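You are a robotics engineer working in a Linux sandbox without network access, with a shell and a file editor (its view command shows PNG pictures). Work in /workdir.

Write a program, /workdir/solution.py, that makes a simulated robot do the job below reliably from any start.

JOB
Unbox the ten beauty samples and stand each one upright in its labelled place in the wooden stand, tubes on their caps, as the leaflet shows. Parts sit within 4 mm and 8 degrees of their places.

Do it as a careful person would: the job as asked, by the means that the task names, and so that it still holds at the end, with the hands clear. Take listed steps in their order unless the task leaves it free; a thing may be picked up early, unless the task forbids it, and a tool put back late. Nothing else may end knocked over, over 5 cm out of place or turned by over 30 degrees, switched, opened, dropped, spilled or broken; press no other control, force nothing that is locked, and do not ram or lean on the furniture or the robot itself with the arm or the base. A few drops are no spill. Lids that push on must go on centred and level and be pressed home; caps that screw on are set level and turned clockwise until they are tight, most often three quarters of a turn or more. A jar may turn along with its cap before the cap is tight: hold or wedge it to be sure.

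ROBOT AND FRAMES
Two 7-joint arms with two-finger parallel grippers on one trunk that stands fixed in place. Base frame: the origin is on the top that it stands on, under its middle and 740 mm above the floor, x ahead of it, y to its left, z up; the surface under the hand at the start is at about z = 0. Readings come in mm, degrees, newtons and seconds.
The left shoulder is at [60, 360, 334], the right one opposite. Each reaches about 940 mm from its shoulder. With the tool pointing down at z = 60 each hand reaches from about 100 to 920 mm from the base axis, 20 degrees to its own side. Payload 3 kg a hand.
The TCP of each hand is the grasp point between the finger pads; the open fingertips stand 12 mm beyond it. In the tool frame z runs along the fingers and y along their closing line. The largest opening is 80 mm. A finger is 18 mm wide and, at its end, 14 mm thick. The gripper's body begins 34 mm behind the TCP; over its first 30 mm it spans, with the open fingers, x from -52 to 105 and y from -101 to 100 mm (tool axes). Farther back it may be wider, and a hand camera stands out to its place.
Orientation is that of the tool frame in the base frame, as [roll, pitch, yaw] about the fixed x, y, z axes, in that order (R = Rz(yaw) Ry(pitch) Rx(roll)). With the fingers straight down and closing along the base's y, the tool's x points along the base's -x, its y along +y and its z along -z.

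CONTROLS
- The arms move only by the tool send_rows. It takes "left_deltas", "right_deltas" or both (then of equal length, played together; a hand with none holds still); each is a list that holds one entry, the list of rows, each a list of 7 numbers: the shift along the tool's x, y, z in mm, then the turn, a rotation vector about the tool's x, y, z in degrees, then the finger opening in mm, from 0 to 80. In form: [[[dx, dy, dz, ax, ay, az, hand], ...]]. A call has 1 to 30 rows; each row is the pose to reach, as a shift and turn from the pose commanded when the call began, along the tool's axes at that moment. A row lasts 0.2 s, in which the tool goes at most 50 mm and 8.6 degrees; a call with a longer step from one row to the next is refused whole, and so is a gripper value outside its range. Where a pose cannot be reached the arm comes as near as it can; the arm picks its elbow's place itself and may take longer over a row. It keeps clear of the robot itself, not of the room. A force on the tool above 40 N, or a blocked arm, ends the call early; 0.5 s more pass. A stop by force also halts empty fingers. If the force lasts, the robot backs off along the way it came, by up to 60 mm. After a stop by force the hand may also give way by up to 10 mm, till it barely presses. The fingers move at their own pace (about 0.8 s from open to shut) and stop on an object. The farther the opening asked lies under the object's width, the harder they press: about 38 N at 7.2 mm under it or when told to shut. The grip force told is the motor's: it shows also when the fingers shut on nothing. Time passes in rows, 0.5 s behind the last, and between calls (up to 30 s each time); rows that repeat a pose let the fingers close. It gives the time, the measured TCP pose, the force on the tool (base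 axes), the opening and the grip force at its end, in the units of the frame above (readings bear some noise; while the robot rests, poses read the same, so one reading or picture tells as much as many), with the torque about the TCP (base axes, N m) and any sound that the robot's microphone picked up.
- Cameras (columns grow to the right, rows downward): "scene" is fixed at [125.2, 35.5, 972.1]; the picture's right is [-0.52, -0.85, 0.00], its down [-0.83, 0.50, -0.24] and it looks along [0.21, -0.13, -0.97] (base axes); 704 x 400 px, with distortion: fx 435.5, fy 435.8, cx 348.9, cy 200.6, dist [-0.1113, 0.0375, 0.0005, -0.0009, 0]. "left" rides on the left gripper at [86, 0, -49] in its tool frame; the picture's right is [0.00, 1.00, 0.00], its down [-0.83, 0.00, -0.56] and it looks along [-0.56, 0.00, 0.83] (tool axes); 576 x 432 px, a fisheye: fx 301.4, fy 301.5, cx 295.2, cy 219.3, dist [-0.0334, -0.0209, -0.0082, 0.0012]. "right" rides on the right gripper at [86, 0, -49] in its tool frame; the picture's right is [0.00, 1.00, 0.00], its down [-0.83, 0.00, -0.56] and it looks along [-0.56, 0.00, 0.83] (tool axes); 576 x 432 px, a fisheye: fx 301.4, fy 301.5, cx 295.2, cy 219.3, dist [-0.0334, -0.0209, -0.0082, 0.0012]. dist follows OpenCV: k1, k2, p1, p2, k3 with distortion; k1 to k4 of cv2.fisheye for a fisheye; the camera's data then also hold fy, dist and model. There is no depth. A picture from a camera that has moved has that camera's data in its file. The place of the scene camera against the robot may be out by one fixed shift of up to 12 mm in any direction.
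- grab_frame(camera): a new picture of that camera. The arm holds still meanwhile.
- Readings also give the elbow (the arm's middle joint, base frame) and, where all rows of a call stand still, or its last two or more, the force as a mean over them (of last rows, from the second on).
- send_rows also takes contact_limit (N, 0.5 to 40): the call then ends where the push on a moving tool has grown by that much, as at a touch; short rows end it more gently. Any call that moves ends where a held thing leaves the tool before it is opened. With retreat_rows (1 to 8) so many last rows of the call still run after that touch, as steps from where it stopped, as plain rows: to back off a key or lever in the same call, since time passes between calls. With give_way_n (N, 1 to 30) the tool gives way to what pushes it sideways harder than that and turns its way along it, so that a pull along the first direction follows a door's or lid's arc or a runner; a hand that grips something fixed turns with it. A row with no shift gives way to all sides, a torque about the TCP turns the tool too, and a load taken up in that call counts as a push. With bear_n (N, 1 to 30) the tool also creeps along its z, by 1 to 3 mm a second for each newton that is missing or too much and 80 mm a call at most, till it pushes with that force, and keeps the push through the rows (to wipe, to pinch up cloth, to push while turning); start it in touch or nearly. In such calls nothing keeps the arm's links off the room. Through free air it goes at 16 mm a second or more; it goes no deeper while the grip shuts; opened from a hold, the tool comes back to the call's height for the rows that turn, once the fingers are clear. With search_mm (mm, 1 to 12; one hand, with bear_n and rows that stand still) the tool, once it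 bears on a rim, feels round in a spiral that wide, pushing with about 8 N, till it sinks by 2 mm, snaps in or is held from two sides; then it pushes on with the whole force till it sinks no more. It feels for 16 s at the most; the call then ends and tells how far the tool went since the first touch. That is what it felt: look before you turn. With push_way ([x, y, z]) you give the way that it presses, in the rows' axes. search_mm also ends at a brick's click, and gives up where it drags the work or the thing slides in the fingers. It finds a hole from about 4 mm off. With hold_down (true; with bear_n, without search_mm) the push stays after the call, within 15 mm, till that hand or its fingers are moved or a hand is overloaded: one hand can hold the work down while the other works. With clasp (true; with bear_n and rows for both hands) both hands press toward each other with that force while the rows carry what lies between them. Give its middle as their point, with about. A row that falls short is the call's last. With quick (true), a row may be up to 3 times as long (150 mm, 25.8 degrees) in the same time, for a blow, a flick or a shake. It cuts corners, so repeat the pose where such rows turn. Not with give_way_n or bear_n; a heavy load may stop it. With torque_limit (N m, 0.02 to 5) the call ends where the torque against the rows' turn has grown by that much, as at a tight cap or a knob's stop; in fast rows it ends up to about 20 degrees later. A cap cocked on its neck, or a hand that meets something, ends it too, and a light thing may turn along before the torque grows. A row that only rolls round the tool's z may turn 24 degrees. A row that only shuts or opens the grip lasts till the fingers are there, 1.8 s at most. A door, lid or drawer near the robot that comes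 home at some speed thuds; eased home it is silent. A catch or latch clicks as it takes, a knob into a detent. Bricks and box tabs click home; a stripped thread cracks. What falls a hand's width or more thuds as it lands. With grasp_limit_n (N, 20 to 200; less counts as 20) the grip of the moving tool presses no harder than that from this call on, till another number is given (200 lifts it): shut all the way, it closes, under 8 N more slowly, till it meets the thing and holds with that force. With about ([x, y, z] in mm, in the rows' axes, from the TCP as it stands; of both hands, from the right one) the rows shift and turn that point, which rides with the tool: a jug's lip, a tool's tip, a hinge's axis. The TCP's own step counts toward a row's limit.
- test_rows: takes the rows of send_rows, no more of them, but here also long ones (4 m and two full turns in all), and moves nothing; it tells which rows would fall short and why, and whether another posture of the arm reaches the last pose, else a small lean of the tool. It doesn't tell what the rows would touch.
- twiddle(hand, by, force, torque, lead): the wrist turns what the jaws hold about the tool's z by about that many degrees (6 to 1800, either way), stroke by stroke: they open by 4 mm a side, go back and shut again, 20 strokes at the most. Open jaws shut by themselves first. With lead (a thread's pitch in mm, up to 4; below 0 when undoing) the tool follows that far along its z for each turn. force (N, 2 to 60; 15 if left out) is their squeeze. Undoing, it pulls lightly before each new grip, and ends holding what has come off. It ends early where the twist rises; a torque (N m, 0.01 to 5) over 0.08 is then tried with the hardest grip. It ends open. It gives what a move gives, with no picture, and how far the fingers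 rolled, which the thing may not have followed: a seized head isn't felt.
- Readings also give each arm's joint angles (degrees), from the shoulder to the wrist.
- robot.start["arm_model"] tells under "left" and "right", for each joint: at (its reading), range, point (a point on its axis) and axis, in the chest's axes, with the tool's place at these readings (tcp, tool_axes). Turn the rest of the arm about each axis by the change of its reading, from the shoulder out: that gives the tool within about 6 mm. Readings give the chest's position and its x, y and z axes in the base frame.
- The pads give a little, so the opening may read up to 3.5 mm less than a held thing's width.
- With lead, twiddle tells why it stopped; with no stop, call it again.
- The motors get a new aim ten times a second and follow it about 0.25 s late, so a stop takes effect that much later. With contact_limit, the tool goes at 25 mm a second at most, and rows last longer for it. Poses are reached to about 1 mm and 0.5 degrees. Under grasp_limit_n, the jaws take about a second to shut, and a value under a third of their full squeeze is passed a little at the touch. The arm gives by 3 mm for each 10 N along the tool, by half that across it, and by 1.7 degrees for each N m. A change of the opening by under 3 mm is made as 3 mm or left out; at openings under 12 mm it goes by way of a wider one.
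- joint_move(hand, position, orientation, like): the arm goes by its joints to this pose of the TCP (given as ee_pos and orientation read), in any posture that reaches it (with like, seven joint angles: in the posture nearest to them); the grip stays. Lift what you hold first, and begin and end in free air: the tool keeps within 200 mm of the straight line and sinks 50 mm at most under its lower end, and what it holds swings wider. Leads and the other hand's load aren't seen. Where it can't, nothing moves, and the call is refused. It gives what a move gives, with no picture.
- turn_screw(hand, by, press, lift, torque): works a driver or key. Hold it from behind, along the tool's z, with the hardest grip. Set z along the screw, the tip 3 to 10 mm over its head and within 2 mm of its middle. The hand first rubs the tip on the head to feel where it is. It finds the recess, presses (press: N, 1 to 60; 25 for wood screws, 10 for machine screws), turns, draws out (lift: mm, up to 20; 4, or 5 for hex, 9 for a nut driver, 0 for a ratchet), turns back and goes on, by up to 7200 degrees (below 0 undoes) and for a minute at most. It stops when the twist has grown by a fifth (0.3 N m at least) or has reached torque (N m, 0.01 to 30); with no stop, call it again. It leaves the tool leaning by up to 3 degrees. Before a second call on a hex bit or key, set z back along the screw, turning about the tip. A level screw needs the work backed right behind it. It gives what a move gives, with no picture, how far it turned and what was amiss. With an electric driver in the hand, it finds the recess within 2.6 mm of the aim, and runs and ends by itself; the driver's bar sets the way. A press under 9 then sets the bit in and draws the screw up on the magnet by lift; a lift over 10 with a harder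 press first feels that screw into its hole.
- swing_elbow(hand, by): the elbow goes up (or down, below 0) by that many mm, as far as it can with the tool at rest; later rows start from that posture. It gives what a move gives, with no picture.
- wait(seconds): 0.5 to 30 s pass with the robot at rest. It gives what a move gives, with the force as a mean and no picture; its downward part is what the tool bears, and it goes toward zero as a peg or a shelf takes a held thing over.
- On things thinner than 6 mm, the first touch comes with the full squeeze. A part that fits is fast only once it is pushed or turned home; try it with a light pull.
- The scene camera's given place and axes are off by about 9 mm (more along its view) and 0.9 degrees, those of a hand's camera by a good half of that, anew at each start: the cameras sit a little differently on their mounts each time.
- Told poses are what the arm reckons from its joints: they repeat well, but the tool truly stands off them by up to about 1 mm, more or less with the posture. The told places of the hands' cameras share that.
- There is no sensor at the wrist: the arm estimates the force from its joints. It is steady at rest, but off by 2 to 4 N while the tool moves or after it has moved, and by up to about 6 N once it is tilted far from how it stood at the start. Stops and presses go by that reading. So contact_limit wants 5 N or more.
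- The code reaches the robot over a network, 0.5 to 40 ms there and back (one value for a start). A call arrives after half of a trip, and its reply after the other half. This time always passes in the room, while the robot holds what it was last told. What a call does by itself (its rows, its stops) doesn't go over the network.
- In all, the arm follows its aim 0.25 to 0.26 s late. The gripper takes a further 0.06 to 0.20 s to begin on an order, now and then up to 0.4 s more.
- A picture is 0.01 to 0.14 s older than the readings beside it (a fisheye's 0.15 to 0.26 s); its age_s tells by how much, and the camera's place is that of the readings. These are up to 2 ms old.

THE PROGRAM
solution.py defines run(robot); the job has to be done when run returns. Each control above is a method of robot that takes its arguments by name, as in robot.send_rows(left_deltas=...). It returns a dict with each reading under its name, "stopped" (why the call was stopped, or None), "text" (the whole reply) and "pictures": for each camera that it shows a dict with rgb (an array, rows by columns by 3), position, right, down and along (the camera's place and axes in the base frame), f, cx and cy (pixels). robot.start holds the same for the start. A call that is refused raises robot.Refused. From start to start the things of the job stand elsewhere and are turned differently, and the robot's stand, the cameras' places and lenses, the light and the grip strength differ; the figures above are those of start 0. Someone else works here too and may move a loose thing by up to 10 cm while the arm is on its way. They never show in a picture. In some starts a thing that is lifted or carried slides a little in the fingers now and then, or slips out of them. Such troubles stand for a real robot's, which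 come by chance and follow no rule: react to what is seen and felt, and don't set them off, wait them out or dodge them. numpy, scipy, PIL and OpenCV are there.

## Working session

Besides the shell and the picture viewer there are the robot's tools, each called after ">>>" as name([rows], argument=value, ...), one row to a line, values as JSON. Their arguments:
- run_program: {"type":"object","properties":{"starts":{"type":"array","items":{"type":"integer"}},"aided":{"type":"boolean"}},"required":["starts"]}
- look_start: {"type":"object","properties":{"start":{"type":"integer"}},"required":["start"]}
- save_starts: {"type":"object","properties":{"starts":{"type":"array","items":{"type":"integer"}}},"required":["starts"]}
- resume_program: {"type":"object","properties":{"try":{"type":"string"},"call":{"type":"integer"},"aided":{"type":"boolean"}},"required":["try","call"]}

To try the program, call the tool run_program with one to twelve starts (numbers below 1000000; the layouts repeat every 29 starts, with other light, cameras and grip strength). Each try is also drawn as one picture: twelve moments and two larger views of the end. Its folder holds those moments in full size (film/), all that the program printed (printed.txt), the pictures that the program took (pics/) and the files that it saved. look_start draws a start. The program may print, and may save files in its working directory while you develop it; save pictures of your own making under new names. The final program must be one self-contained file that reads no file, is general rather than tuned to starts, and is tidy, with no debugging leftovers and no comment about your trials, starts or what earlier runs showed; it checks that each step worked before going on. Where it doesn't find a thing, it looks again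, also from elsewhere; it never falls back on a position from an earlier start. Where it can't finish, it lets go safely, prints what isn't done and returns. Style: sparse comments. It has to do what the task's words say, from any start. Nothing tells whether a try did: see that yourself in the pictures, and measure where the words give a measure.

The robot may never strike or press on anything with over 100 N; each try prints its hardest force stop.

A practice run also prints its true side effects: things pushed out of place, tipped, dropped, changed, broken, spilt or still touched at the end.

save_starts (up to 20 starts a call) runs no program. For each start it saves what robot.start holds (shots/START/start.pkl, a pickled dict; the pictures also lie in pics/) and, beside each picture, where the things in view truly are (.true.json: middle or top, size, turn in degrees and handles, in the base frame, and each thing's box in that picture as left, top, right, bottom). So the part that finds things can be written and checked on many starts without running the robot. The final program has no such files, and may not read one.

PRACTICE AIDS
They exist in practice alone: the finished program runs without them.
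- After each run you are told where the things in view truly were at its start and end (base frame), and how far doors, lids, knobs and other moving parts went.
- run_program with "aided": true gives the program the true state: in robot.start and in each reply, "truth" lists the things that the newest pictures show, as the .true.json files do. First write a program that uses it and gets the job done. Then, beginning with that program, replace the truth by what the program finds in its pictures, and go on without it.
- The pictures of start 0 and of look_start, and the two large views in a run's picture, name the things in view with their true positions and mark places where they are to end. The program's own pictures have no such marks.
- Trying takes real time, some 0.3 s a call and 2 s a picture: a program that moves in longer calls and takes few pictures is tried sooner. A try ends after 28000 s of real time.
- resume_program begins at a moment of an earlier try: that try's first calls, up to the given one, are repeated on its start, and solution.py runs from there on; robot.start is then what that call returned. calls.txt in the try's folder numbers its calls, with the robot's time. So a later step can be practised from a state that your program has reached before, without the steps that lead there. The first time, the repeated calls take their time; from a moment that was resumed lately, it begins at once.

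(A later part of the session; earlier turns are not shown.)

```bash
cd /workdir; cat src/e_plan.py src/f_moves.py
```

```text
# ---------------------------------------------------------------- planning

# way: the turn of the hand about the sample's axis; pitch: its lean about the fingers' closing line.
Grasp = namedtuple('Grasp', 'way pitch height back aside', defaults=(0, 0))
Reach = namedtuple('Reach', 'arm grasp top other_posture')
Put = namedtuple('Put', 'reach at drop')
Drag = namedtuple('Drag', 'reach tool shift')
Meeting = namedtuple('Meeting', 'giver_posture taker_posture grasp')
SAFE_HEIGHT = TOPMOST + 30
TAKE_PLAY, RELEASE_PLAY = 4.5, 2.0
STANDOFF = 70
REGRASP_COST = 22
BETWEEN_ARMS = (380, 0, 0)
WANTED_GAPS = (22, 22, 42, TOPMOST + 10)


def hold_of(grasp):
    """The tool's pose in the sample's frame."""
    return pose(grasp.height * UP, rot(Z, grasp.way) @ rot(Y, grasp.pitch) @ DOWN) @ pose((grasp.aside, 0, -grasp.back))


def grasp_of(hold):
    way = np.degrees(np.arctan2(-hold[X, Y], hold[Y, Y]))
    lean = rot(Z, -way) @ hold[:3, :3] @ DOWN
    aside, _, ahead = (hold[:3, 3] * (1, 1, 0)) @ hold[:3, :3]
    return Grasp(way, np.degrees(np.arctan2(lean[X, Z], lean[Z, Z])), hold[Z, 3], -ahead, aside)


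def turned(grasp, turn):
    return grasp._replace(way=(grasp.way + turn) % 360)


def sector(arm, grasp):
    return arm, round(grasp.way / 45) % 8, abs(grasp.pitch) > 50


def backed(tool, distance):
    return tool @ pose(-distance * UP)


def width_at_pads(sample, hold):
    points = carry(inverse(hold), sample.skin)
    between = (abs(points[:, X]) < 10) & (points[:, Z] > -9) & (points[:, Z] < FINGERTIP + 1)
    return np.ptp(points[between, Y]) if between.any() else 0.0


def fits_fingers(sample, hold, opening):
    width = width_at_pads(sample, hold)
    return opening > 0.4 and width > 0 and abs(opening + 1.3 - width) < 4.5


@cache
def opening_for(sample, grasp, play):
    """The opening that lets the fingers slide on and off."""
    along = sample.skin[:, Z] - grasp.height
    passed = ((along > -15) | (abs(grasp.pitch) > 130)) & ((along < 15) | (abs(grasp.pitch) < 50))
    width = 2 * abs(sample.skin[passed] @ hold_of(grasp)[:3, Y]).max()
    return float(np.clip(width + 2 * play, 14, 80))


@cache
def palm_clears(sample, grasp):
    palm = carry(hold_of(grasp), grid((-21, 0, 21), (-20, 0, 20), [-34]))
    return min(clearance(palm, 0, placed(pose(), sample.hulls)),
               clearance(sample.corners, 0, placed(hold_of(grasp), PALM[:3]))) > 3


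def crowding(gap):
    return np.inf if gap < 1 else max(0.0, 8 - gap) ** 2 / 3 + 10 / gap ** 2


def by_cost(options, *stages):
    """Yields (cost, option), cheapest first; the stages' costs are worked out only as needed."""
    heap = [(cost, 0, index, option) for index, (cost, option) in enumerate(options)]
    heapq.heapify(heap)
    while heap:
        cost, stage, index, option = heapq.heappop(heap)
        if stage == len(stages):
            yield cost, option
        elif (extra := stages[stage](*option)) < np.inf:
            heapq.heappush(heap, (cost + extra, stage + 1, index, option))


class Planner:
    """Knows what stands where, and finds grasps and ways that touch nothing."""

    def __init__(self, robot):
        self.robot = robot
        self.arms = [Arm(robot, name) for name in ('right', 'left')]
        self.samples = make_samples()
        self.stand = Thing('stand', STAND, marks=[rim(sample.hole) for sample in self.samples])
        self.box, self.leaflet, self.wall = Thing('box', BOX, 180), Thing('leaflet', LEAFLET), Thing('wall', WALL)
        self.unexplored, self.free_spots = [], []
        self.room = ROOM + placed(pose(robot.start['pictures']['scene']['position']), [block(*[(-50, 50)] * 3)])
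        self.room += [(pose(arm.shoulder * (1, 1, 0) - (10, 0, 0)), ARM_BASE) for arm in self.arms]
        self.random = np.random.default_rng(0)
        self.parked = {arm: self.parking(arm) for arm in self.arms}

    def other(self, arm):
        return self.arms[arm is self.arms[0]]

    def holding(self, sample):
        return next((arm for arm in self.arms if arm.held is sample), None)

    def supports(self):
        return self.room + self.unexplored + self.stand.solids() + self.box.solids()

    def neighbours(self, but=None):
        skipped = [but] + [arm.held for arm in self.arms]
        return [solid for thing in [self.leaflet, self.wall] + self.samples if thing not in skipped for solid in thing.solids()]

    def obstacles(self, but=None):
        return self.supports() + self.neighbours(but)

    def parking(self, arm):
        """Postures in which the arm keeps out of the other's way."""
        postures = [np.array([-bearing, *rest], float)
                    for rest in ((-20, 0, 135, 0, 65, -45), (-46, 0, 120, 0, 68, -45)) for bearing in (55, 30, 0)]
        gaps = [min(clearance(*arm.balls(joints, 80), self.room), clearance(arm.links(joints)[8:], LINK_RADII[8:], self.room))
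                for joints in postures]
        return [joints for joints, gap in zip(postures, gaps) if gap > max(gaps) - 10]

    def gap_between(self, arm, joints, other_joints, load=None, hands=True):
        other = self.other(arm)
        links, other_links = arm.links(joints), other.links(other_joints)
        gap = (gaps_to_links(links, other_links) - LINK_RADII).min()
        if gap > 300:
            return gap
        points, radii = arm.balls(joints, arm.asked, load)
        other_hand = hand_solids(other.tool_at(other_joints), other.asked)
        gap = min(gap, gaps_to_links(points[::3], other_links).min(), clearance(links, LINK_RADII, other_hand, 80))
        if hands and other.held:
            other_hand += placed(other.tool_at(other_joints) @ inverse(other.hold), other.held.hulls)
        return min(gap, clearance(points[::2], radii[::2], other_hand, 80)) if hands else gap

    def gap_of_links(self, arm, joints, obstacles, load=None):
        links = arm.links(joints)
        return min(clearance(links[8:], LINK_RADII[8:], obstacles),
                   (gaps_to_links(links[-4:], links[:11]) - LINK_RADII[-4:]).min(),
                   gaps_to_links(arm.balls(joints, 80, load)[0][::3], links[:12]).min())

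    def gaps_all_round(self, arm, joints, obstacles):
        """The room left round the hand, round the links, toward the other arm and above the table."""
        points, radii = arm.balls(joints, arm.asked, arm.load())
        return np.array([clearance(points[::2], radii[::2], obstacles), self.gap_of_links(arm, joints, obstacles, arm.load()),
                         self.gap_between(arm, joints, self.other(arm).joints, arm.load()), points[:, Z].min()])

    def route(self, arm, goal, direct=True):
        """Postures that lead to the goal by straight, free lines in joint space."""
        start, obstacles = arm.joints, self.obstacles()
        at_start, at_goal = (self.gaps_all_round(arm, end, obstacles) for end in (start, goal))
        needed = np.min([WANTED_GAPS, at_start - 3, at_goal - 3], 0)
        if at_goal.min() < 2:
            raise Setback(f'no room for the {arm.name} arm')

        def free(first, second):
            count = int(abs(second - first)[:6].max() / 4 + abs(second - first)[6] / 12) + 3
            return all((self.gaps_all_round(arm, joints, obstacles) >= needed).all()
                       for joints in self.random.permutation(np.linspace(first, second, count)[1:]))

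        if direct and free(start, goal):
            return [goal]
        trees = [[start]], [[goal]]
        for count in range(600):
            grown, facing = trees[count % 2], trees[1 - count % 2]
            via = start + self.random.uniform() * (goal - start) + self.random.normal(0, min(8 + count / 4, 45), 7)
            branch = min(grown, key=lambda path: size(path[-1] - via))
            via = branch[-1] + (via - branch[-1]) * min(1, self.random.uniform(30, 120) / size(via - branch[-1]))
            if arm.margin(via).min() > 8 and abs(via[4]) < 130 and free(branch[-1], via):
                grown.append(branch + [via])
                link = min(facing, key=lambda path: size(path[-1] - via))
                if free(via, link[-1]):
                    path = (branch + [via] + link[::-1])[::-1 if count % 2 else 1]
                    for index in range(len(path) - 2, 0, -1):
                        if len(path) > 3 and free(path[index - 1], path[index + 1]):
                            del path[index]
                    return path[1:]
        raise Setback(f'no free way for the {arm.name} arm')

    def column(self, arm, tool, lowest, obstacles):
        """(cost, top posture, other arm's posture) for the way straight up from a pose, till all is cleared."""
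        for extra, rise in ((0, max(SAFE_HEIGHT - lowest, STANDOFF + 10)), (4, STANDOFF + 25)):
            if found := arm.follow([raised(tool, share * rise) for share in (0, 0.33, 0.66, 1)]):
                break
        else:
            return np.inf, None, None
        strain, postures = found
        best = -np.inf, None
        for aside in self.parked[self.other(arm)]:
            gap = min(self.gap_between(arm, joints, aside) for joints in postures[::3])
            if gap > best[0] + 8:
                best = gap, aside
            if gap >= 60:
                break
        gap = min(best[0], *(self.gap_of_links(arm, joints, obstacles) for joints in postures[::3]))
        return extra + strain + crowding(gap / 3.5) + max(0, 50 - best[0]) / 5, postures[-1], best[1]

    def reaches(self, sample, at, play):
        """Cost functions for holding the sample at a pose: room for the hand, and the arm's posture."""
        supports, neighbours = self.supports(), self.neighbours(sample)
        lowest = carry(at, sample.corners)[:, Z].min()

        @cache
        def room(grasp, drop=0):
            balls = hand_balls(raised(at @ hold_of(grasp), drop), opening_for(sample, grasp, play))
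            return crowding(min(clearance(*balls, neighbours, 8), 3 * (clearance(*balls, supports, 4) - 0.7)))

        @cache
        def posture(arm, grasp):
            tool = at @ hold_of(grasp)
            cost, top, aside = self.column(arm, tool, lowest, supports + neighbours)
            blind = hidden(carry(raised(tool, 35), [CAMERA_PLACE])[0], raised(at, 30)[None, :3, 3], neighbours).any()
            return cost + 4 * blind + 10 * sample.failures[sector(arm, grasp)], top, aside

        return room, posture

    def turns(self, sample):
        """(cost, turn): a sample may stand turned where its shape allows, though label to the front is best."""
        return [(12.0 * (turn != 0), turn) for turn in range(0, 360, max(sample.symmetry, 30))]

    def placings(self, sample, options):
        """Of options (cost, arm, grasp), yields (cost, put) for those that can stand the sample in its place."""
        seat = self.stand.pose @ sample.seat
        room, posture = self.reaches(sample, seat, RELEASE_PLAY)
        options = [(cost + drop / 4, (arm, grasp, drop)) for cost, arm, grasp in options
                   for drop in ((0,) if sample.thin else (0, 4, 8, 11))]
        seen = set()
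        for cost, (arm, grasp, drop) in by_cost(options, lambda arm, grasp, drop: room(grasp, drop),
                                                lambda arm, grasp, drop: posture(arm, grasp)[0]):
            if (arm, grasp) not in seen:
                seen.add((arm, grasp))
                yield cost, Put(Reach(arm, grasp, *posture(arm, grasp)[1:]), seat, drop)

    def top_grasps(self, sample, arms):
        pitches = (0, -10, 10) if sample.thin else range(-72, 73, 12)
        return [(min(abs(pitch) / 8, 6) + (height - sample.heights[0]) / 4, arm, Grasp(way, pitch, height))
                for arm in arms for way in sample.ways for height in sample.heights for pitch in pitches
                if (abs(pitch) < 40 or way % 30 == 0) and palm_clears(sample, Grasp(way, pitch, height))]

    def takings(self, sample, options):
        """Of options (cost, arm, grasp), yields (cost, reach) for those that can take the sample where it is."""
        room, posture = self.reaches(sample, sample.pose, TAKE_PLAY)
        options = [(cost, (arm, grasp)) for cost, arm, grasp in options]
        seen = set()
        for cost, (arm, grasp) in by_cost(options, lambda arm, grasp: room(grasp), lambda arm, grasp: posture(arm, grasp)[0]):
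            if (arm, grasp[:3]) not in seen:
                seen.add((arm, grasp[:3]))
                yield cost, Reach(arm, grasp, *posture(arm, grasp)[1:])

    def plan_direct(self, sample):
        """The reach for a standing sample with which the same hand can put it in its place."""
        best, choice = np.inf, None
        for count, (cost, put) in enumerate(self.placings(sample, self.top_grasps(sample, self.arms))):
            if cost + 1 > best or (count > 40 and choice):
                break
            options = [(extra, put.reach.arm, turned(put.reach.grasp, -turn)) for extra, turn in self.turns(sample)]
            extra, take = next(self.takings(sample, options), (np.inf, None))
            if cost + extra < best:
                best, choice = cost + extra, take
        return choice

    def lying_grasps(self, sample):
        """Grasps from above for a sample that is not upright; best are those that leave its top end to the other hand."""
        heights = [(abs(height - sample.foot_hold) / 4, height) for height in (11, 15, 26, 34)
                   if height < np.clip(0.4 * sample.length, 12, sample.hulls[0].corners[:, Z].max())]
        heights += [(REGRASP_COST + abs(height - sample.length / 2) / 5, height)
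                    for height in np.arange(sample.length - 12, heights[-1][1] + 4, -8)]
        options = []
        for way, pitch in itertools.product(range(0, 360, 10 if sample.symmetry == 10 else 90), range(-180, 180, 10)):
            lean = 180 - tilt_of(sample.pose @ hold_of(Grasp(way, pitch, 0)))
            cost = lean / 10 + min(abs(abs(pitch) - 90), 180 - abs(pitch)) / 8 + 6 * (pitch > 0)
            grasps = [(cost + extra + 40 / (FINGERTIP - back), Grasp(way, pitch, height, back))
                      for extra, height in heights for back in (0, 3, 5, 6, 7, 8, 9, 10, 11) if lean < 45]
            options += [(cost, arm, grasp) for cost, grasp in grasps if palm_clears(sample, grasp) for arm in self.arms]
        return options

    def meeting(self, sample, giver, given, taken):
        """(cost, meeting) for passing the sample from one hand to the other in the air."""
        taker, obstacles = self.other(giver), self.obstacles(sample)
        holds = {giver: hold_of(given), taker: hold_of(taken)}
        options = []
        for x, y, slope, bearing, roll in grid((340, 420, 500), (-70, 0, 70), range(0, 81, 20), range(-50, 51, 25), (-35, 0, 35)):
            turn = rot(Z, taker.side * 90 + bearing) @ rot(Y, 90 - slope) @ rot(Z, roll - given.way)
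            at = pose((x, y, 300), turn)
            cost = sum(((180 - tilt_of(at @ hold)) / 70) ** 2 for hold in holds.values())
            options.append((cost + abs(x - 420) / 160 + abs(y) / 140 + abs(bearing) / 100 + abs(roll) / 100, (at, {})))

        def posture_of(arm):
            def stage(at, postures):
                tool = at @ holds[arm]
                found = arm.follow([tool, backed(tool, STANDOFF)])
                postures[arm] = found and found[1]
                return found[0] if found else np.inf
            return stage

        def room(at, postures):
            gaps = [self.gap_between(giver, postures[giver][0], postures[taker][0], hands=False)]
            for arm in (giver, taker):
                for joints in postures[arm]:
                    gaps += [clearance(*arm.balls(joints, 80), obstacles), self.gap_of_links(arm, joints, obstacles)]
            return crowding(min(gaps) / 5)

        for cost, (at, postures) in by_cost(options, posture_of(giver), posture_of(taker), room):
            return cost, Meeting(postures[giver][0], postures[taker][1], taken)
        return np.inf, None

    def plan_handover(self, sample, givings):
        """(reach, meeting): the best of the givings (cost, reach) after which the other hand can finish."""
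        options = []
        for arm in self.arms:
            takes = [(cost, take) for cost, take in givings if take.arm is not arm][:10]
            puts = itertools.islice(self.placings(sample, self.top_grasps(sample, [arm])), 40 * bool(takes))
            for (put_cost, put), (take_cost, take), (extra, turn) in itertools.product(puts, takes, self.turns(sample)):
                options.append((put_cost + take_cost + extra, (take, turned(put.reach.grasp, -turn))))

        def hands(take, taken):
            giving = hand_solids(hold_of(take.grasp), opening_for(sample, take.grasp, TAKE_PLAY))
            return crowding(clearance(*hand_balls(hold_of(taken), opening_for(sample, taken, TAKE_PLAY)), giving, 12) / 1.5)

        best, choice = np.inf, (None, None)
        for count, (cost, (take, taken)) in enumerate(by_cost(options, hands)):
            if cost + 5 > best or count > (3 if best < np.inf else 15):
                break
            extra, meeting = self.meeting(sample, take.arm, take.grasp, taken)
            if cost + extra < best:
                best, choice = cost + extra, (take, meeting)
        return choice

    def plan_take(self, sample):
        """A reach that leads on to the sample's place, or else any that frees the sample."""
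        if tilt_of(sample.pose) < 40:
            options = self.top_grasps(sample, self.arms)
            reach = self.plan_direct(sample)
        else:
            options = self.lying_grasps(sample)
            reach = self.plan_handover(sample, list(itertools.islice(self.takings(sample, options), 24)))[0]
        return reach or next(self.takings(sample, options), (0, None))[1]

    def plan_drag(self, sample):
        """A way to press on a sample that the fingers cannot get round, and to draw it into the open."""
        skin, obstacles = carry(sample.pose, sample.skin), self.obstacles(sample)
        lowest = skin[:, Z].min()
        beside = [(at, hull) for at, hull in obstacles if carry(at, hull.corners)[:, Z].max() > lowest + 6]
        spots = [np.r_[spot[:2], skin[size((skin - spot)[:, :2]) < 12, Z].max()]
                 for spot in carry(sample.pose, np.outer((0.5, 0.25, 0.75), sample.length * UP))]
        options = []
        for bearing, distance in grid(range(0, 360, 15), (35, 60, 100)):
            shift = levelled(self.stand.pose)[:3, :3] @ rot(Z, bearing) @ (distance, 0, 0)
            gaps = [clearance(skin + share * shift, 0, beside, 25) for share in np.linspace(0, 1, 7)]
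            cost = 25 - gaps[-1] + distance / 15 + size(spots[0] + shift - BETWEEN_ARMS) / 60
            if min(gaps) > min(gaps[0], 2) - 3:
                options += [(cost + abs(lean) / 6 + 3 * bool(index), (spots[int(index)], turn, lean, shift, []))
                            for index, turn, lean in grid(range(3), range(0, 360, 30), (0, -15, 15, -30, 30))]

        def pressing(spot, turn, lean):
            return backed(pose(spot, rot(Z, turn) @ rot(Y, lean) @ DOWN), FINGERTIP)

        def room_after(share):
            return lambda spot, turn, lean, shift, _: crowding(
                clearance(*hand_balls(pose(share * shift) @ pressing(spot, turn, lean), 0), obstacles, 8)) / 3

        def posture(spot, turn, lean, shift, found):
            tool = pressing(spot, turn, lean)
            grasp = grasp_of(inverse(sample.pose) @ tool)
            for arm in self.arms:
                cost, *postures = self.column(arm, tool, lowest, obstacles)
                cost += self.column(arm, pose(shift) @ tool, lowest, obstacles)[0] + 10 * sample.failures[sector(arm, grasp)]
                found.append((cost, Drag(Reach(arm, grasp, *postures), tool, shift)))
            found.sort(key=lambda pair: pair[0])
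            return found[0][0] / 2

        for _, (*_, found) in by_cost(options, room_after(0), room_after(1), room_after(0.5), posture):
            return found[0][1]
        raise Setback(f'no way to get at the {sample.name}')

    def plan_put(self, arm):
        grasp = grasp_of(arm.hold)
        options = [(cost, arm, turned(grasp, turn)) for cost, turn in self.turns(arm.held)]
        for _, put in self.placings(arm.held, options):
            return put._replace(at=put.at @ spun(Z, put.reach.grasp.way - grasp.way))

    def plan_meeting(self, arm):
        return self.plan_handover(arm.held, [(0, Reach(arm, grasp_of(arm.hold), None, None))])[1]

    def plan_rest(self, arm):
        """A way to set the held sample down, on the foam if there is room, or else on the table."""
        sample, grasp, neighbours = arm.held, grasp_of(arm.hold), self.neighbours()
        holders = self.stand.solids() + self.box.solids() + self.room[1:]
        spots = [spot for spot in self.free_spots if clearance(np.array([spot + 20 * UP]), 0, holders, 80) > 70]
        spots = [spot for spot in [*carry(self.box.pose, FOAM_SPOTS), *spots]
                 if clearance(np.array([spot + 20 * UP]), 0, neighbours, 80) > 65]
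        options = []
        for rest, (_, turn) in itertools.product(sample.rests, self.turns(sample)):
            rest = pose(sample.middle(rest) * (-1, -1, 0)) @ rest @ spun(Z, turn)
            cost = (180 - tilt_of(rest @ arm.hold)) / 10 + tilt_of(rest) / 30
            options += [(cost + size(spot - BETWEEN_ARMS) / 100, (pose(spot, rot(Z, angle)) @ rest, []))
                        for spot in spots for angle in range(0, 360, 45) if cost < 12]

        def reach(at, found):
            room, posture = self.reaches(sample, at, TAKE_PLAY)
            if room(grasp) == np.inf:
                return np.inf
            cost, *postures = posture(arm, grasp)
            found.append(Reach(arm, grasp, *postures))
            return cost / 10 if cost < 25 else np.inf

        for _, (at, found) in by_cost(options, reach):
            return Put(found[0], at, 0)
        raise Setback(f'no place to set the {sample.name} down')

    def lookouts(self, points, distance, bearings, dip, arms, other_stays=False):
        """Yields the best few (arm, its posture, the other's) for seeing the points from one of the (cost, bearing)."""
        obstacles, target = self.obstacles(), np.mean(points, 0)
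        options = []
        for arm, (cost, bearing), steeper, farther in itertools.product(arms, bearings, (0, -15, 15), (0, 60, 120)):
            turn = rot(Z, bearing) @ rot(Y, dip + steeper - CAMERA_DIP) @ DOWN
            sight = rot(Z, bearing) @ rot(Y, dip + steeper) @ (distance + farther, 0, 0)
            cost += abs(steeper) / 10 + farther / 15 + 5 * bool(arm.held)
            options.append((cost, (arm, pose(target - sight - turn @ CAMERA_PLACE, turn), [])))

        def blocked(arm, tool, _):
            blockers = self.neighbours() + self.other(arm).solids() * other_stays
            return 10 * hidden(carry(tool, [CAMERA_PLACE])[0], points, blockers).mean()

        def posture(arm, tool, found):
            best = arm.follow([tool])
            if not best:
                return np.inf
            joints, other = best[1][0], self.other(arm)
            gap = min(clearance(*arm.balls(joints, 80, arm.load()), obstacles), self.gap_of_links(arm, joints, obstacles))
            asides = [other.joints] + self.parked[other] * (not other_stays)
            asides = [aside for aside in asides if self.gap_between(arm, joints, aside) > 50]
            found += [joints] + asides[:1]
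            return best[0] if gap > 30 and asides else np.inf

        for _, (arm, _, postures) in itertools.islice(by_cost(options, blocked, posture), 5):
            yield arm, *postures

    def side_lookouts(self, holder):
        """Lookouts of the other hand across the plane in which the held sample can slide and swing."""
        sample = holder.held
        closing = np.degrees(np.arctan2(holder.tool[Y, Y], holder.tool[X, Y]))
        bearings = [(abs(abs(swerve) - 30) / 10, closing + side + swerve) for side in (0, 180) for swerve in range(-60, 61, 15)]
        return self.lookouts(carry(sample.pose, sample.skin[::20]), 260, bearings, 35, [self.other(holder)], True)


# ---------------------------------------------------------------- getting about

def hops(arm, start, goal):
    """Splits a line in joint space so that the tool keeps near a straight line in each piece."""
    places = np.array([arm.tool_at(joints)[:3, 3] for joints in np.linspace(start, goal, 9)])
    stray = size(places - np.linspace(places[0], places[-1], 9)).max()
    if stray < 120 and places[:, Z].min() > min(places[0, Z], places[-1, Z]) - 30:
        return [goal]
    return hops(arm, start, (start + goal) / 2) + hops(arm, (start + goal) / 2, goal)


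class Mover(Planner):
    def check_grip(self, arm):
        if sample := arm.held:
            sample.pose = arm.tool @ inverse(arm.hold)
            if arm.opening < 0.4:
                arm.held = None
                sample.forget()
                raise Surprise(f'the {sample.name} left the fingers')

    def travel(self, arm, goal):
        for attempt in range(4):
            if abs(arm.joints - goal).max() < 4 and size(arm.tool[:3, 3] - arm.tool_at(goal)[:3, 3]) < 4:
                return
            path = [arm.joints] + self.route(arm, goal, direct=attempt == 0)
            arrived = all(arm.swing(joints) for pair in zip(path, path[1:]) for joints in hops(arm, *pair))
            self.check_grip(arm)
            if arrived:
                return
        raise Setback(f'the {arm.name} arm did not get there')

    def arrange(self, arm, goal, other_goal):
        """Brings the other arm to its posture and then this one, by way of parking where they cross."""
        other = self.other(arm)
        across = arm.side * arm.tool[Y, 3] < 0 and self.gap_between(other, other.joints, arm.joints, hands=False) < 40
        crossing = across or self.gap_between(other, other_goal, arm.joints, other.load()) < 40
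        for parked_first in ([], [arm], [other, arm])[int(crossing):]:
            try:
                for each in parked_first:
                    self.travel(each, self.parked[each][0])
                self.travel(other, other_goal)
                return self.travel(arm, goal)
            except Setback as setback:
                failure = setback
        raise failure

    def go(self, arm, goal, **how):
        if any(sample.pose is None for sample in self.samples):
            how.setdefault('contact_limit', 10)
        reached = arm.glide(goal, **how)
        self.check_grip(arm)
        if not reached:
            raise Setback(f'the {arm.name} hand stopped short')

    def rise(self, arm):
        """Lifts the hand and its load straight up, gently at first, as far toward a safe height as it goes."""
        lowest = arm.balls(arm.joints, arm.opening, arm.load())[0][:, Z].min()
        for rise in np.arange(SAFE_HEIGHT - lowest, 5, -20):
            goal = raised(arm.aim, rise)
            if len(arm.postures(goal)):
                clear = raised(arm.aim, min(rise, 25))
                arm.rows(arm.line(arm.aim, clear, 7) + arm.line(clear, goal, 30))
                break
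        self.check_grip(arm)
```

```bash
cd /workdir; cat src/g_watch.py
```

```text
# ---------------------------------------------------------------- finding and following the things

# How far a pose may be off: along x, y, z in mm, and round them in degrees.
SETTLED, SHIFTED, TUMBLED = (2, 2, 0.7, 1, 1, 2.5), (8, 8, 0.7, 1, 1, 12), (6, 6, 5, 8, 8, 12)
SEATED = (1.5, 1.5, 1, 2, 2, 4)
HOLDER_SETTLED, HOLDER_SOUGHT = (1.5, 1.5, 0.7, 0.1, 0.1, 0.4), (12, 12, 5, 0.5, 0.5, 4)
HELD, OFFERED, SLID = (1.5, 0.5, 2.5, 1, 2, 1.5), (2, 1, 2, 1, 2.5, 1), (5, 0.7, 6, 1, 8, 1.5)
TOURS = [((380, -330), (380, 330), (380, -80), (380, 100)),
         ((260, -480), (260, 480), (230, -200), (230, 200), (430, -210), (430, 210))]
CELL = 5
TABLE = np.stack(np.meshgrid(np.arange(40.0, 700, CELL), np.arange(-750.0, 751, CELL), 0, indexing='ij'), -1)[:, :, 0]


def at_rest(sample, at, level):
    """The nearest pose in which the sample simply rests on a surface at that level."""
    ups = np.vstack([sample.twins(rest)[:, Z, :3] for rest in sample.rests]) @ at[:3, :3].T
    lean = np.cross(ups[ups[:, Z].argmax()], UP)
    middle = pose(sample.middle(at))
    at = middle @ pose(turn=Rotation.from_rotvec(unit(lean) * np.arcsin(size(lean))).as_matrix()) @ inverse(middle) @ at
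    return raised(at, level - carry(at, sample.corners)[:, Z].min())


def believed(match, edges=0.6):
    return match.seen >= 15 and match.edges > edges and match.edges + match.colour > 1


def sure(sample, match, edges):
    return believed(match, edges + 0.3 * match.spill * (sample.colour != 'white'))


def belied(match):
    return match.seen >= 50 and match.edges < 0.5 and match.colour < 0.25


def merit(match):
    return (match.edges + 0.5 * match.colour * (1 - match.spill)) * match.seen / (match.seen + 10)


def edge_on(view, sample):
    """Whether a sachet shows too little of itself to be measured."""
    return sample.thin and abs(unit(sample.middle(sample.pose) - view.camera[:3, 3]) @ sample.pose[:3, X]) < 0.25


def apart(thing, first, second):
    return size(carry(first, thing.corners) - carry(second, thing.corners)).max(-1).min()


def distinct(thing, poses, count, twins=lambda at: at):
    found = []
    for at in poses:
        if len(found) < count and all(apart(thing, twins(at), other) > thing.girth / 12 for other in found):
            found.append(at)
    return found


def evidence(views, colour, points, blockers):
    """0 to 1: how well the pictures show that colour at the points."""
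    total, count = 0, 0.5
    for view in views:
        pixels = view.project(carry(inverse(view.camera), points))
        seen = view.shows(pixels)
        seen[seen] = ~hidden(view.camera[:3, 3], points[seen], view.blockers + blockers)
        share = view.share(colour) * (1 - view.share('wood') * (colour != 'wood'))
        total, count = total + seen * share[view.index(pixels)], count + seen
    return np.float32(total / count)


def footprint(corners):
    """A filter for maps of the table that answers to a patch of this shape."""
    half = int(abs(corners[:, :2]).max() / CELL) + 4
    inner = np.zeros((2 * half + 1,) * 2, np.float32)
    cv2.fillConvexPoly(inner, cv2.convexHull(np.int32(corners[:, 1::-1] / CELL + half + 0.5)), 1)
    around = cv2.dilate(inner, np.ones((7, 7))) - inner
    return inner / inner.sum() - 0.8 * around / around.sum()


class Watcher(Mover):
    def __init__(self, robot):
        super().__init__(robot)
        self.surveys = 0
        self.surveyed = self.just_surveyed = False

    def snap(self, arm, opening=None):
        arm.set_fingers(arm.asked if arm.held or opening is None else opening)
        self.check_grip(arm)
        picture = self.robot.grab_frame(camera=arm.name)['pictures'][arm.name]
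        loads = [solid for each in self.arms if each.held for solid in each.held.solids()]
        return View(arm, picture, arm.solids()[-2:] + self.other(arm).solids() + loads)

    def look(self, target, distance, bearing, dip=65, arms=None):
        bearings = [(abs(swerve) / 10, bearing + swerve) for swerve in range(-90, 91, 15)]
        for arm, *postures in self.lookouts(np.array([target], float), distance, bearings, dip, arms or self.arms):
            with suppress(Setback):
                self.arrange(arm, *postures)
                return self.snap(arm, 80)
        raise Setback('no place to look from')

    def side_views(self, holder):
        """The other hand's picture of the held sample, if it can take one, tied to this hand by way of the stand."""
        views, aside = [], self.other(holder).joints
        for arm, joints, _ in self.side_lookouts(holder):
            with suppress(Setback):
                self.travel(arm, joints)
                views.append(self.snap(arm, 80))
                break
        self.travel(self.other(holder), aside)
        self.check_grip(holder)
        for view in views:
            match = self.fit(self.stand, [view], self.stand.pose, (2, 2, 2, 0.2, 0.2, 0.3))
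            if match.seen > 150 and believed(match, 0.7):
                view.tool = self.stand.pose @ inverse(match.pose) @ view.tool
        return views

    def overview(self, tour):
        return [self.look((x, y, 0), 380, 0, 70, [self.arms[int(y > 0)]]) for x, y in tour]

    def around(self, place, distance):
        return [self.look(place, distance, bearing) for bearing in (35, -35)]

    def scenery(self, but):
        things = [thing for thing in [self.stand, self.box] + self.samples if thing is not but and not self.holding(thing)]
        return [solid for thing in things for solid in thing.solids()]

    def read_print(self, sample, views):
        """Tells top from foot by the print where the shape does not; tells whether the pose had to be flipped."""
        if not sample.reversible:
            return False
        points, normal = sample.heading()
        for view, (index, flip) in itertools.product(views, enumerate(sample.flips)):
            frame = inverse(view.camera) @ sample.pose @ flip
            sighting, toward = Sighting(view, sample, lambda _: frame, self.scenery(sample)), inverse(frame)[:3, 3] - points.mean(0)
            seen = sighting.visible(points, None)
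            if unit(toward) @ normal > 0.3 and size(toward) < 330 and seen.mean() > 0.6:
                detail = np.median(view.fine_detail[view.index(sighting.pixels(points[seen], None))])
                sample.ink[index] += np.clip((detail - 0.012) / 0.008, -1, 1)
        orders = np.arange(4)[:, None] ^ np.arange(4)
        best = np.argmax(sample.ink[orders] @ sample.printed - (0, 1, 1.1, 1.1))
        sample.pose, sample.ink = sample.pose @ sample.flips[best], sample.ink[orders[best]]
        if arm := self.holding(sample):
            arm.hold = inverse(sample.pose) @ arm.tool
        return best > 0

    def fit(self, thing, views, guess, spread, pivot=None, rounds=4):
        """Moves the guess along and round the pivot's axes till it matches the pictures."""
        pivot = pose(thing.middle(guess)) if pivot is None else pivot
        rest, scenery = inverse(pivot) @ guess, self.scenery(thing)

        def sighting(view):
            toward = inverse(view.camera) @ pivot
            return Sighting(view, thing, lambda steps: toward @ from_step(steps) @ rest, scenery)

        fit = Fit([sighting(view) for view in views], spread)
        match = fit.fine(fit.rough(np.zeros(6), rounds=rounds)[1] if rounds else np.zeros(6))
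        return match._replace(pose=pivot @ from_step(match.steps) @ rest)

    def onto_top(self, points):
        """The points under these on the table, the foam or the stand."""
        points = points * (1, 1, 0)
        for frame, hull in self.stand.solids() + self.box.solids()[:1]:
            over = (abs(carry(inverse(frame), points) - hull.middle) < hull.half)[..., :2].all(-1)
            points[over, Z] = hull.corners[:, Z].max()
        return points

    def resting_poses(self, thing, views):
        """Poses at rest in which the pictures show the thing's colour, best first."""
        top, blockers = self.onto_top(TABLE), self.scenery(thing) + self.leaflet.solids() + self.room[1:]
        corners = np.vstack([hull.corners for hull in thing.coloured])
        options = []
        for rest in thing.rests:
            points = top + carry(rest, corners).mean(0) * UP
            shown = evidence(views, thing.colour, points, blockers)
            if thing.colour == 'white':
                shown = np.where(top[..., Z] > 0, shown, evidence(views, 'bright', points, blockers))
            turn = thing.symmetry if tilt_of(rest) % 180 < 1 else 360
            for angle in np.arange(0, turn, 10) - turn // 20 * 10:
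                turned = spun(Z, angle) @ pose(thing.middle(rest) * (-1, -1, 0)) @ rest
                score = cv2.filter2D(shown, -1, footprint(carry(turned, corners)))
                peaks = (score == cv2.dilate(score, np.ones((9, 9)))) & (score > max(0.4 * score.max(), 0.02))
                options += zip(score[peaks], pose(top[peaks]) @ turned)
        return [at for _, at in sorted(options, key=lambda option: -option[0])]

    def leaning_poses(self, sample, views, place):
        """Poses of any attitude near the place in which all pictures show the sample's colour, best first."""
        shape, corner = np.array([50, 50, 36]), place * (1, 1, 0) - (100, 100, 0)
        cells = corner + 4 * grid(*map(range, shape))
        shown = evidence(views, sample.colour, cells, self.scenery(sample)).reshape(shape) ** 3
        points = np.vstack([hull.skin(sample.girth / 35)[0] for hull in sample.coloured])
        centre = points.mean(0)

        def scores(poses):
            index = np.int32((carry(poses, 0.9 * (points - centre)) - corner) / 4 + 0.5).clip(0, shape - 1)
            return shown[tuple(np.moveaxis(index, -1, 0))].mean(-1)

        poses = pose(self.random.choice(cells, 6000, p=shown.ravel() ** 2 / (shown ** 2).sum()),
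                     Rotation.random(6000, self.random).as_matrix())
        poses = poses[np.argsort(-scores(poses))[:150]]
        for scatter in (9, 7, 5, 4, 3, 2):
            trials = poses[:, None] @ from_step(self.random.normal(0, scatter, (30, 6)) * (np.arange(30) > 0)[:, None])
            poses = trials[np.arange(len(poses)), scores(trials).argmax(1)]
        return poses[np.argsort(-scores(poses))] @ pose(-centre)

    def search(self, thing, views, guesses, spread):
        return [self.fit(thing, views, guess, spread, rounds=5) for guess in guesses]

    def calibrate(self, arm, views):
        """Finds how the camera really sits on the hand, from pictures of the stand."""
        def sighting(view):
            return Sighting(view, self.stand, lambda steps: inverse(view.camera @ from_step(steps[..., :6]))
                            @ levelled(self.stand.pose) @ from_step(steps[..., 6:]), self.scenery(self.stand))

        fit = Fit([sighting(view) for view in views if view.arm is arm], (4, 4, 6, 0.6, 0.6, 0.6, 5, 5, 0.7, 0.05, 0.05, 1))
        match = fit.fine(fit.rough(np.zeros(12), rounds=6)[1], (5, 4, 3, 2.5, 2))
        if match.edges < 0.7:
            raise Setback(f'the pictures of the {arm.name} camera do not agree')
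        arm.mount, arm.calibrated = arm.mount @ from_step(match.steps[:6]), True
        self.stand.pose = levelled(self.stand.pose) @ from_step(match.steps[6:])

    def find_leaflet(self, views):
        """Its plane is the one on which the print of all pictures falls together."""
        sheet = grid([0], range(-450, 451, 4), range(8, 130, 4))
        middle = (self.stand.pose[:3, 3] + self.box.pose[:3, 3]) / 2
        prints = [np.tanh(8 * (cv2.GaussianBlur(view.light, (0, 0), 1.5) - cv2.GaussianBlur(view.light, (0, 0), 5)))
                  for view in views]

        def plane(x, turn):
            return pose((x, middle[Y], 0), rot(Z, turn) @ rot(Y, LEAFLET_LEAN))

        def agreement(option):
            pixels = [view.project(carry(inverse(view.camera) @ plane(*option), sheet)) for view in views]
            shades = np.array([image[view.index(at)] * view.shows(at) for image, view, at in zip(prints, views, pixels)])
            return (shades.sum(0) ** 2 - (shades ** 2).sum(0)).sum()

        best = max(grid(middle[X] + np.arange(120, 330, 4), range(-12, 13, 3)), key=agreement)
        self.leaflet.pose = plane(*max(best + grid(range(-3, 4), range(-2, 3)), key=agreement))
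        self.wall.pose = pose((self.leaflet.pose[X, 3] + 200, 0, 0))

    def expect(self, samples):
        for sample in samples:
            sample.pose = self.stand.pose @ sample.seat if sample.done else self.box.pose @ sample.packed

    def survey(self):
        """Finds the stand, the box, the leaflet and the samples, and calibrates the cameras on the way."""
        resting = [sample for sample in self.samples if not self.holding(sample)]
        for thing in [self.stand, self.box] + resting:
            thing.forget()
        self.unexplored = UNEXPLORED + (FAR_SIDE if self.leaflet.pose is None else [])
        self.surveys += 1
        views = self.overview(TOURS[0] + TOURS[1] * (self.surveys > 1))
        for holder in (self.stand, self.box):
            guesses = distinct(holder, self.resting_poses(holder, views), 6)
            match = max(self.search(holder, views, guesses, HOLDER_SOUGHT), key=merit, default=None)
            if match is None or match.colour < 0.35:
                raise Surprise(f'the {holder.name} is not in sight')
            holder.pose = levelled(match.pose)
        self.expect(resting)
        for arm in self.arms[::-1]:
            if not arm.calibrated:
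                views += [self.look(self.stand.middle(self.stand.pose), 250, -arm.side * bearing, arms=[arm])
                          for bearing in (0, 60, 30)]
                self.calibrate(arm, views)
        views += self.around(self.box.middle(self.box.pose), 290)
        for holder in (self.stand, self.box):
            match = self.fit(holder, views, levelled(holder.pose), (6, 6, 0.7, 0.1, 0.1, 1))
            if not believed(match, 0.5):
                raise Surprise(f'the pictures of the {holder.name} do not agree')
            holder.pose = match.pose
        if self.leaflet.pose is None:
            self.find_leaflet(views)
        self.unexplored = []
        self.expect(resting)
        for sample in resting:
            match = self.fit(sample, views, sample.pose, SETTLED)
            sample.pose = match.pose if believed(match, 0.65) else None
        for sample in resting:
            if sample.pose is None:
                sample.done = False
                sample.last_pose = self.identify(sample, views)[0].pose
        bare = cv2.erode(cv2.blur(evidence(views, 'white', TABLE, self.scenery(None)), (5, 5)), np.ones((15, 15)))
        self.free_spots = TABLE[::8, ::8][bare[::8, ::8] > 0.4]
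        self.surveyed = self.just_surveyed = True

    def plausible(self, sample, match):
        solids = self.room + self.leaflet.solids() + self.wall.solids()
        return match.seen > 120 and clearance(carry(match.pose, sample.corners), 0, solids) > -8

    def identify(self, sample, views, leaning_near=None):
        """Matches of a sample, best first: in its pocket, in its place, where it was or else anywhere in view."""
        matches = [self.fit(sample, views, self.box.pose @ sample.packed, SETTLED)]
        matches += [self.fit(sample, views, self.stand.pose @ sample.seat @ spun(Z, turn), (*SEATED[:5], 15))
                    for turn in range(0, sample.symmetry, 45)]
        askew = self.search(sample, views, [sample.last_pose] * (sample.last_pose is not None), TUMBLED)
        if not any(sure(sample, match, 0.8) and match.seen > 120 for match in matches + askew):
            guesses = distinct(sample, self.resting_poses(sample, views), 8, sample.twins)
            if leaning_near is not None:
                guesses += distinct(sample, self.leaning_poses(sample, views, leaning_near), 10, sample.twins)
            askew += self.search(sample, views, guesses, TUMBLED)
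        if askew := [match for match in askew if self.plausible(sample, match)]:
            best = max(askew, key=merit).pose
            flat = self.fit(sample, views, at_rest(sample, best, self.onto_top(sample.middle(best)[None])[0, Z]), SETTLED)
            matches += [flat] if self.plausible(sample, flat) else []
        ranked = [(merit(match) + 0.07, match) for match in matches] + [(merit(match), match) for match in askew]
        return [match for _, match in sorted(ranked, key=lambda pair: -pair[0])]

    def clues(self, sample, place):
        """Yields places at which to look closely for a sample: the given one, then any that wider looks suggest."""
        yield place
        for tour in TOURS:
            tried = []
            for match in self.identify(sample, self.reviewed(self.overview(tour))):
                place = sample.middle(match.pose)
                if believed(match, 0.45) and len(tried) < 3 and all(size(place - other) > 40 for other in tried):
                    tried.append(place)
                    sample.last_pose = match.pose
                    yield place

    def examine(self, sample, place, leads=1):
        """The sample's pose from close pictures of the place or of a spot that they point to, or None."""
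        views = self.reviewed(self.around(place, 250))
        match = self.identify(sample, views)[0]
        if size(sample.middle(match.pose) - place) > 50 and believed(match, 0.5) and leads:
            sample.last_pose = match.pose
            return self.examine(sample, sample.middle(match.pose), leads - 1)
        if not sure(sample, match, 0.78):
            views += [self.look(place, 250, bearing, 55) for bearing in (85, -85)]
            match = self.identify(sample, views, place)[0]
        return match.pose if size(sample.middle(match.pose) - place) < 70 and sure(sample, match, 0.64) else None, views

    def find(self, sample):
        before = self.box.pose @ sample.packed if sample.last_pose is None else sample.last_pose
        for place in self.clues(sample, np.minimum(sample.middle(before), (np.inf, np.inf, 70))):
            with suppress(Setback):
                found, views = self.examine(sample, place)
                if found is not None:
                    sample.pose = max(sample.twins(found), key=lambda twin: np.sum(twin[:3, :3] * before[:3, :3]))
                    sample.ink *= apart(sample, sample.pose, before) < 15
                    self.read_print(sample, views)
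                    sample.done = self.seated(sample, sample.pose)
                    return
        raise Setback(f'the {sample.name} is nowhere to be seen')

    def seated(self, sample, at):
        off = inverse(self.stand.pose @ sample.seat) @ at
        at_rim = carry(off, [HOLE_DEPTH * UP])[0] - HOLE_DEPTH * UP
        return size(at_rim[:2]) < 4 and abs(at_rim[Z]) < 4 and tilt_of(off) < 8

    def review(self, view):
        """Makes sure that nothing in the picture has been moved."""
        for holder in () if self.just_surveyed else (self.stand, self.box):
            matches = (self.fit(holder, [view], holder.pose, HOLDER_SETTLED, rounds=rounds) for rounds in (0, 4))
            if all(match.seen > 150 and match.edges < 0.56 for match in matches):
                self.surveyed = False
                raise Surprise(f'the {holder.name} seems to have been moved')
        for sample in self.samples:
            if sample.pose is not None and not sample.done and not self.holding(sample):
                if belied(self.fit(sample, [view], sample.pose, SETTLED, rounds=0)):
                    sample.forget()
                    raise Surprise(f'the {sample.name} has been moved')

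    def reviewed(self, views):
        for view in views:
            self.review(view)
        return views

    def sight(self, arm, sample):
        """Measures the sample just under the hand."""
        view, before = self.snap(arm), sample.pose
        self.review(view)
        if edge_on(view, sample):
            return
        match = self.fit(sample, [view], before, SETTLED)
        if not believed(match, 0.75):
            match = max(match, self.fit(sample, [view], before, SHIFTED, rounds=6), key=merit)
        sample.pose = match.pose
        if not believed(match) or apart(sample, match.pose, before) > 7:
            sample.forget()
            raise Surprise(f'the {sample.name} has been moved')
        if self.read_print(sample, [view]):
            raise Surprise(f'the {sample.name} lies the other way round')

    def measure_hold(self, arm, view, closely=False):
        """Measures how the sample sits in the fingers, in doubt from two sides; tells how far it has slid."""
        sample, own = arm.held, view.arm is arm
        before, spread = sample.pose, HELD if own else OFFERED
        if edge_on(view, sample) and not closely:
            return 0
        match = self.fit(sample, [view], before, spread, arm.tool)
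        doubt = closely or not believed(match, 0.75) or abs(match.steps / spread).max() > 2.5
        more = [] if not doubt else self.side_views(arm) if own else [self.snap(arm)]
        if more:
            guesses = [arm.tool @ pose(slide * UP, rot(Y, swing)) @ inverse(arm.hold)
                       for slide in (0, 10) for swing in (0, -15, 15, -30, 30, -50, 50, -75, 75)]
            matches = [self.fit(sample, [view] + more, guess, SLID, arm.tool) for guess in guesses]
            gripped = [each for each in matches if fits_fingers(sample, inverse(each.pose) @ arm.tool, arm.opening)]
            best = max(gripped or matches, key=lambda each: merit(each) - min(apart(sample, each.pose, before) / 200, 0.05))
            match = self.fit(sample, [view] + more * own, best.pose, spread, arm.tool)
        elif edge_on(view, sample):
            return 0
        if believed(match, 0.55):
            sample.pose, arm.hold = match.pose, inverse(match.pose) @ arm.tool
            if self.read_print(sample, [view] + more):
                raise Surprise(f'the {sample.name} is held the other way round')
        return apart(sample, sample.pose, before)

    def measure_stand(self, view):
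        match = self.fit(self.stand, [view], levelled(self.stand.pose), HOLDER_SETTLED)
        if believed(match, 0.7):
            for sample in self.samples:
                if sample.done:
                    sample.pose = match.pose @ inverse(self.stand.pose) @ sample.pose
            self.stand.pose = match.pose

    def inspect(self, sample, views):
        """Checks that a sample stands in its place; if in doubt, it has to be looked for."""
        match = self.fit(sample, views, sample.pose, SEATED)
        shown = believed(match, 0.65) and not all(edge_on(view, sample) for view in views)
        sample.done = shown and self.seated(sample, match.pose) and not self.read_print(sample, views)
        if not sample.done:
            sample.forget()
```

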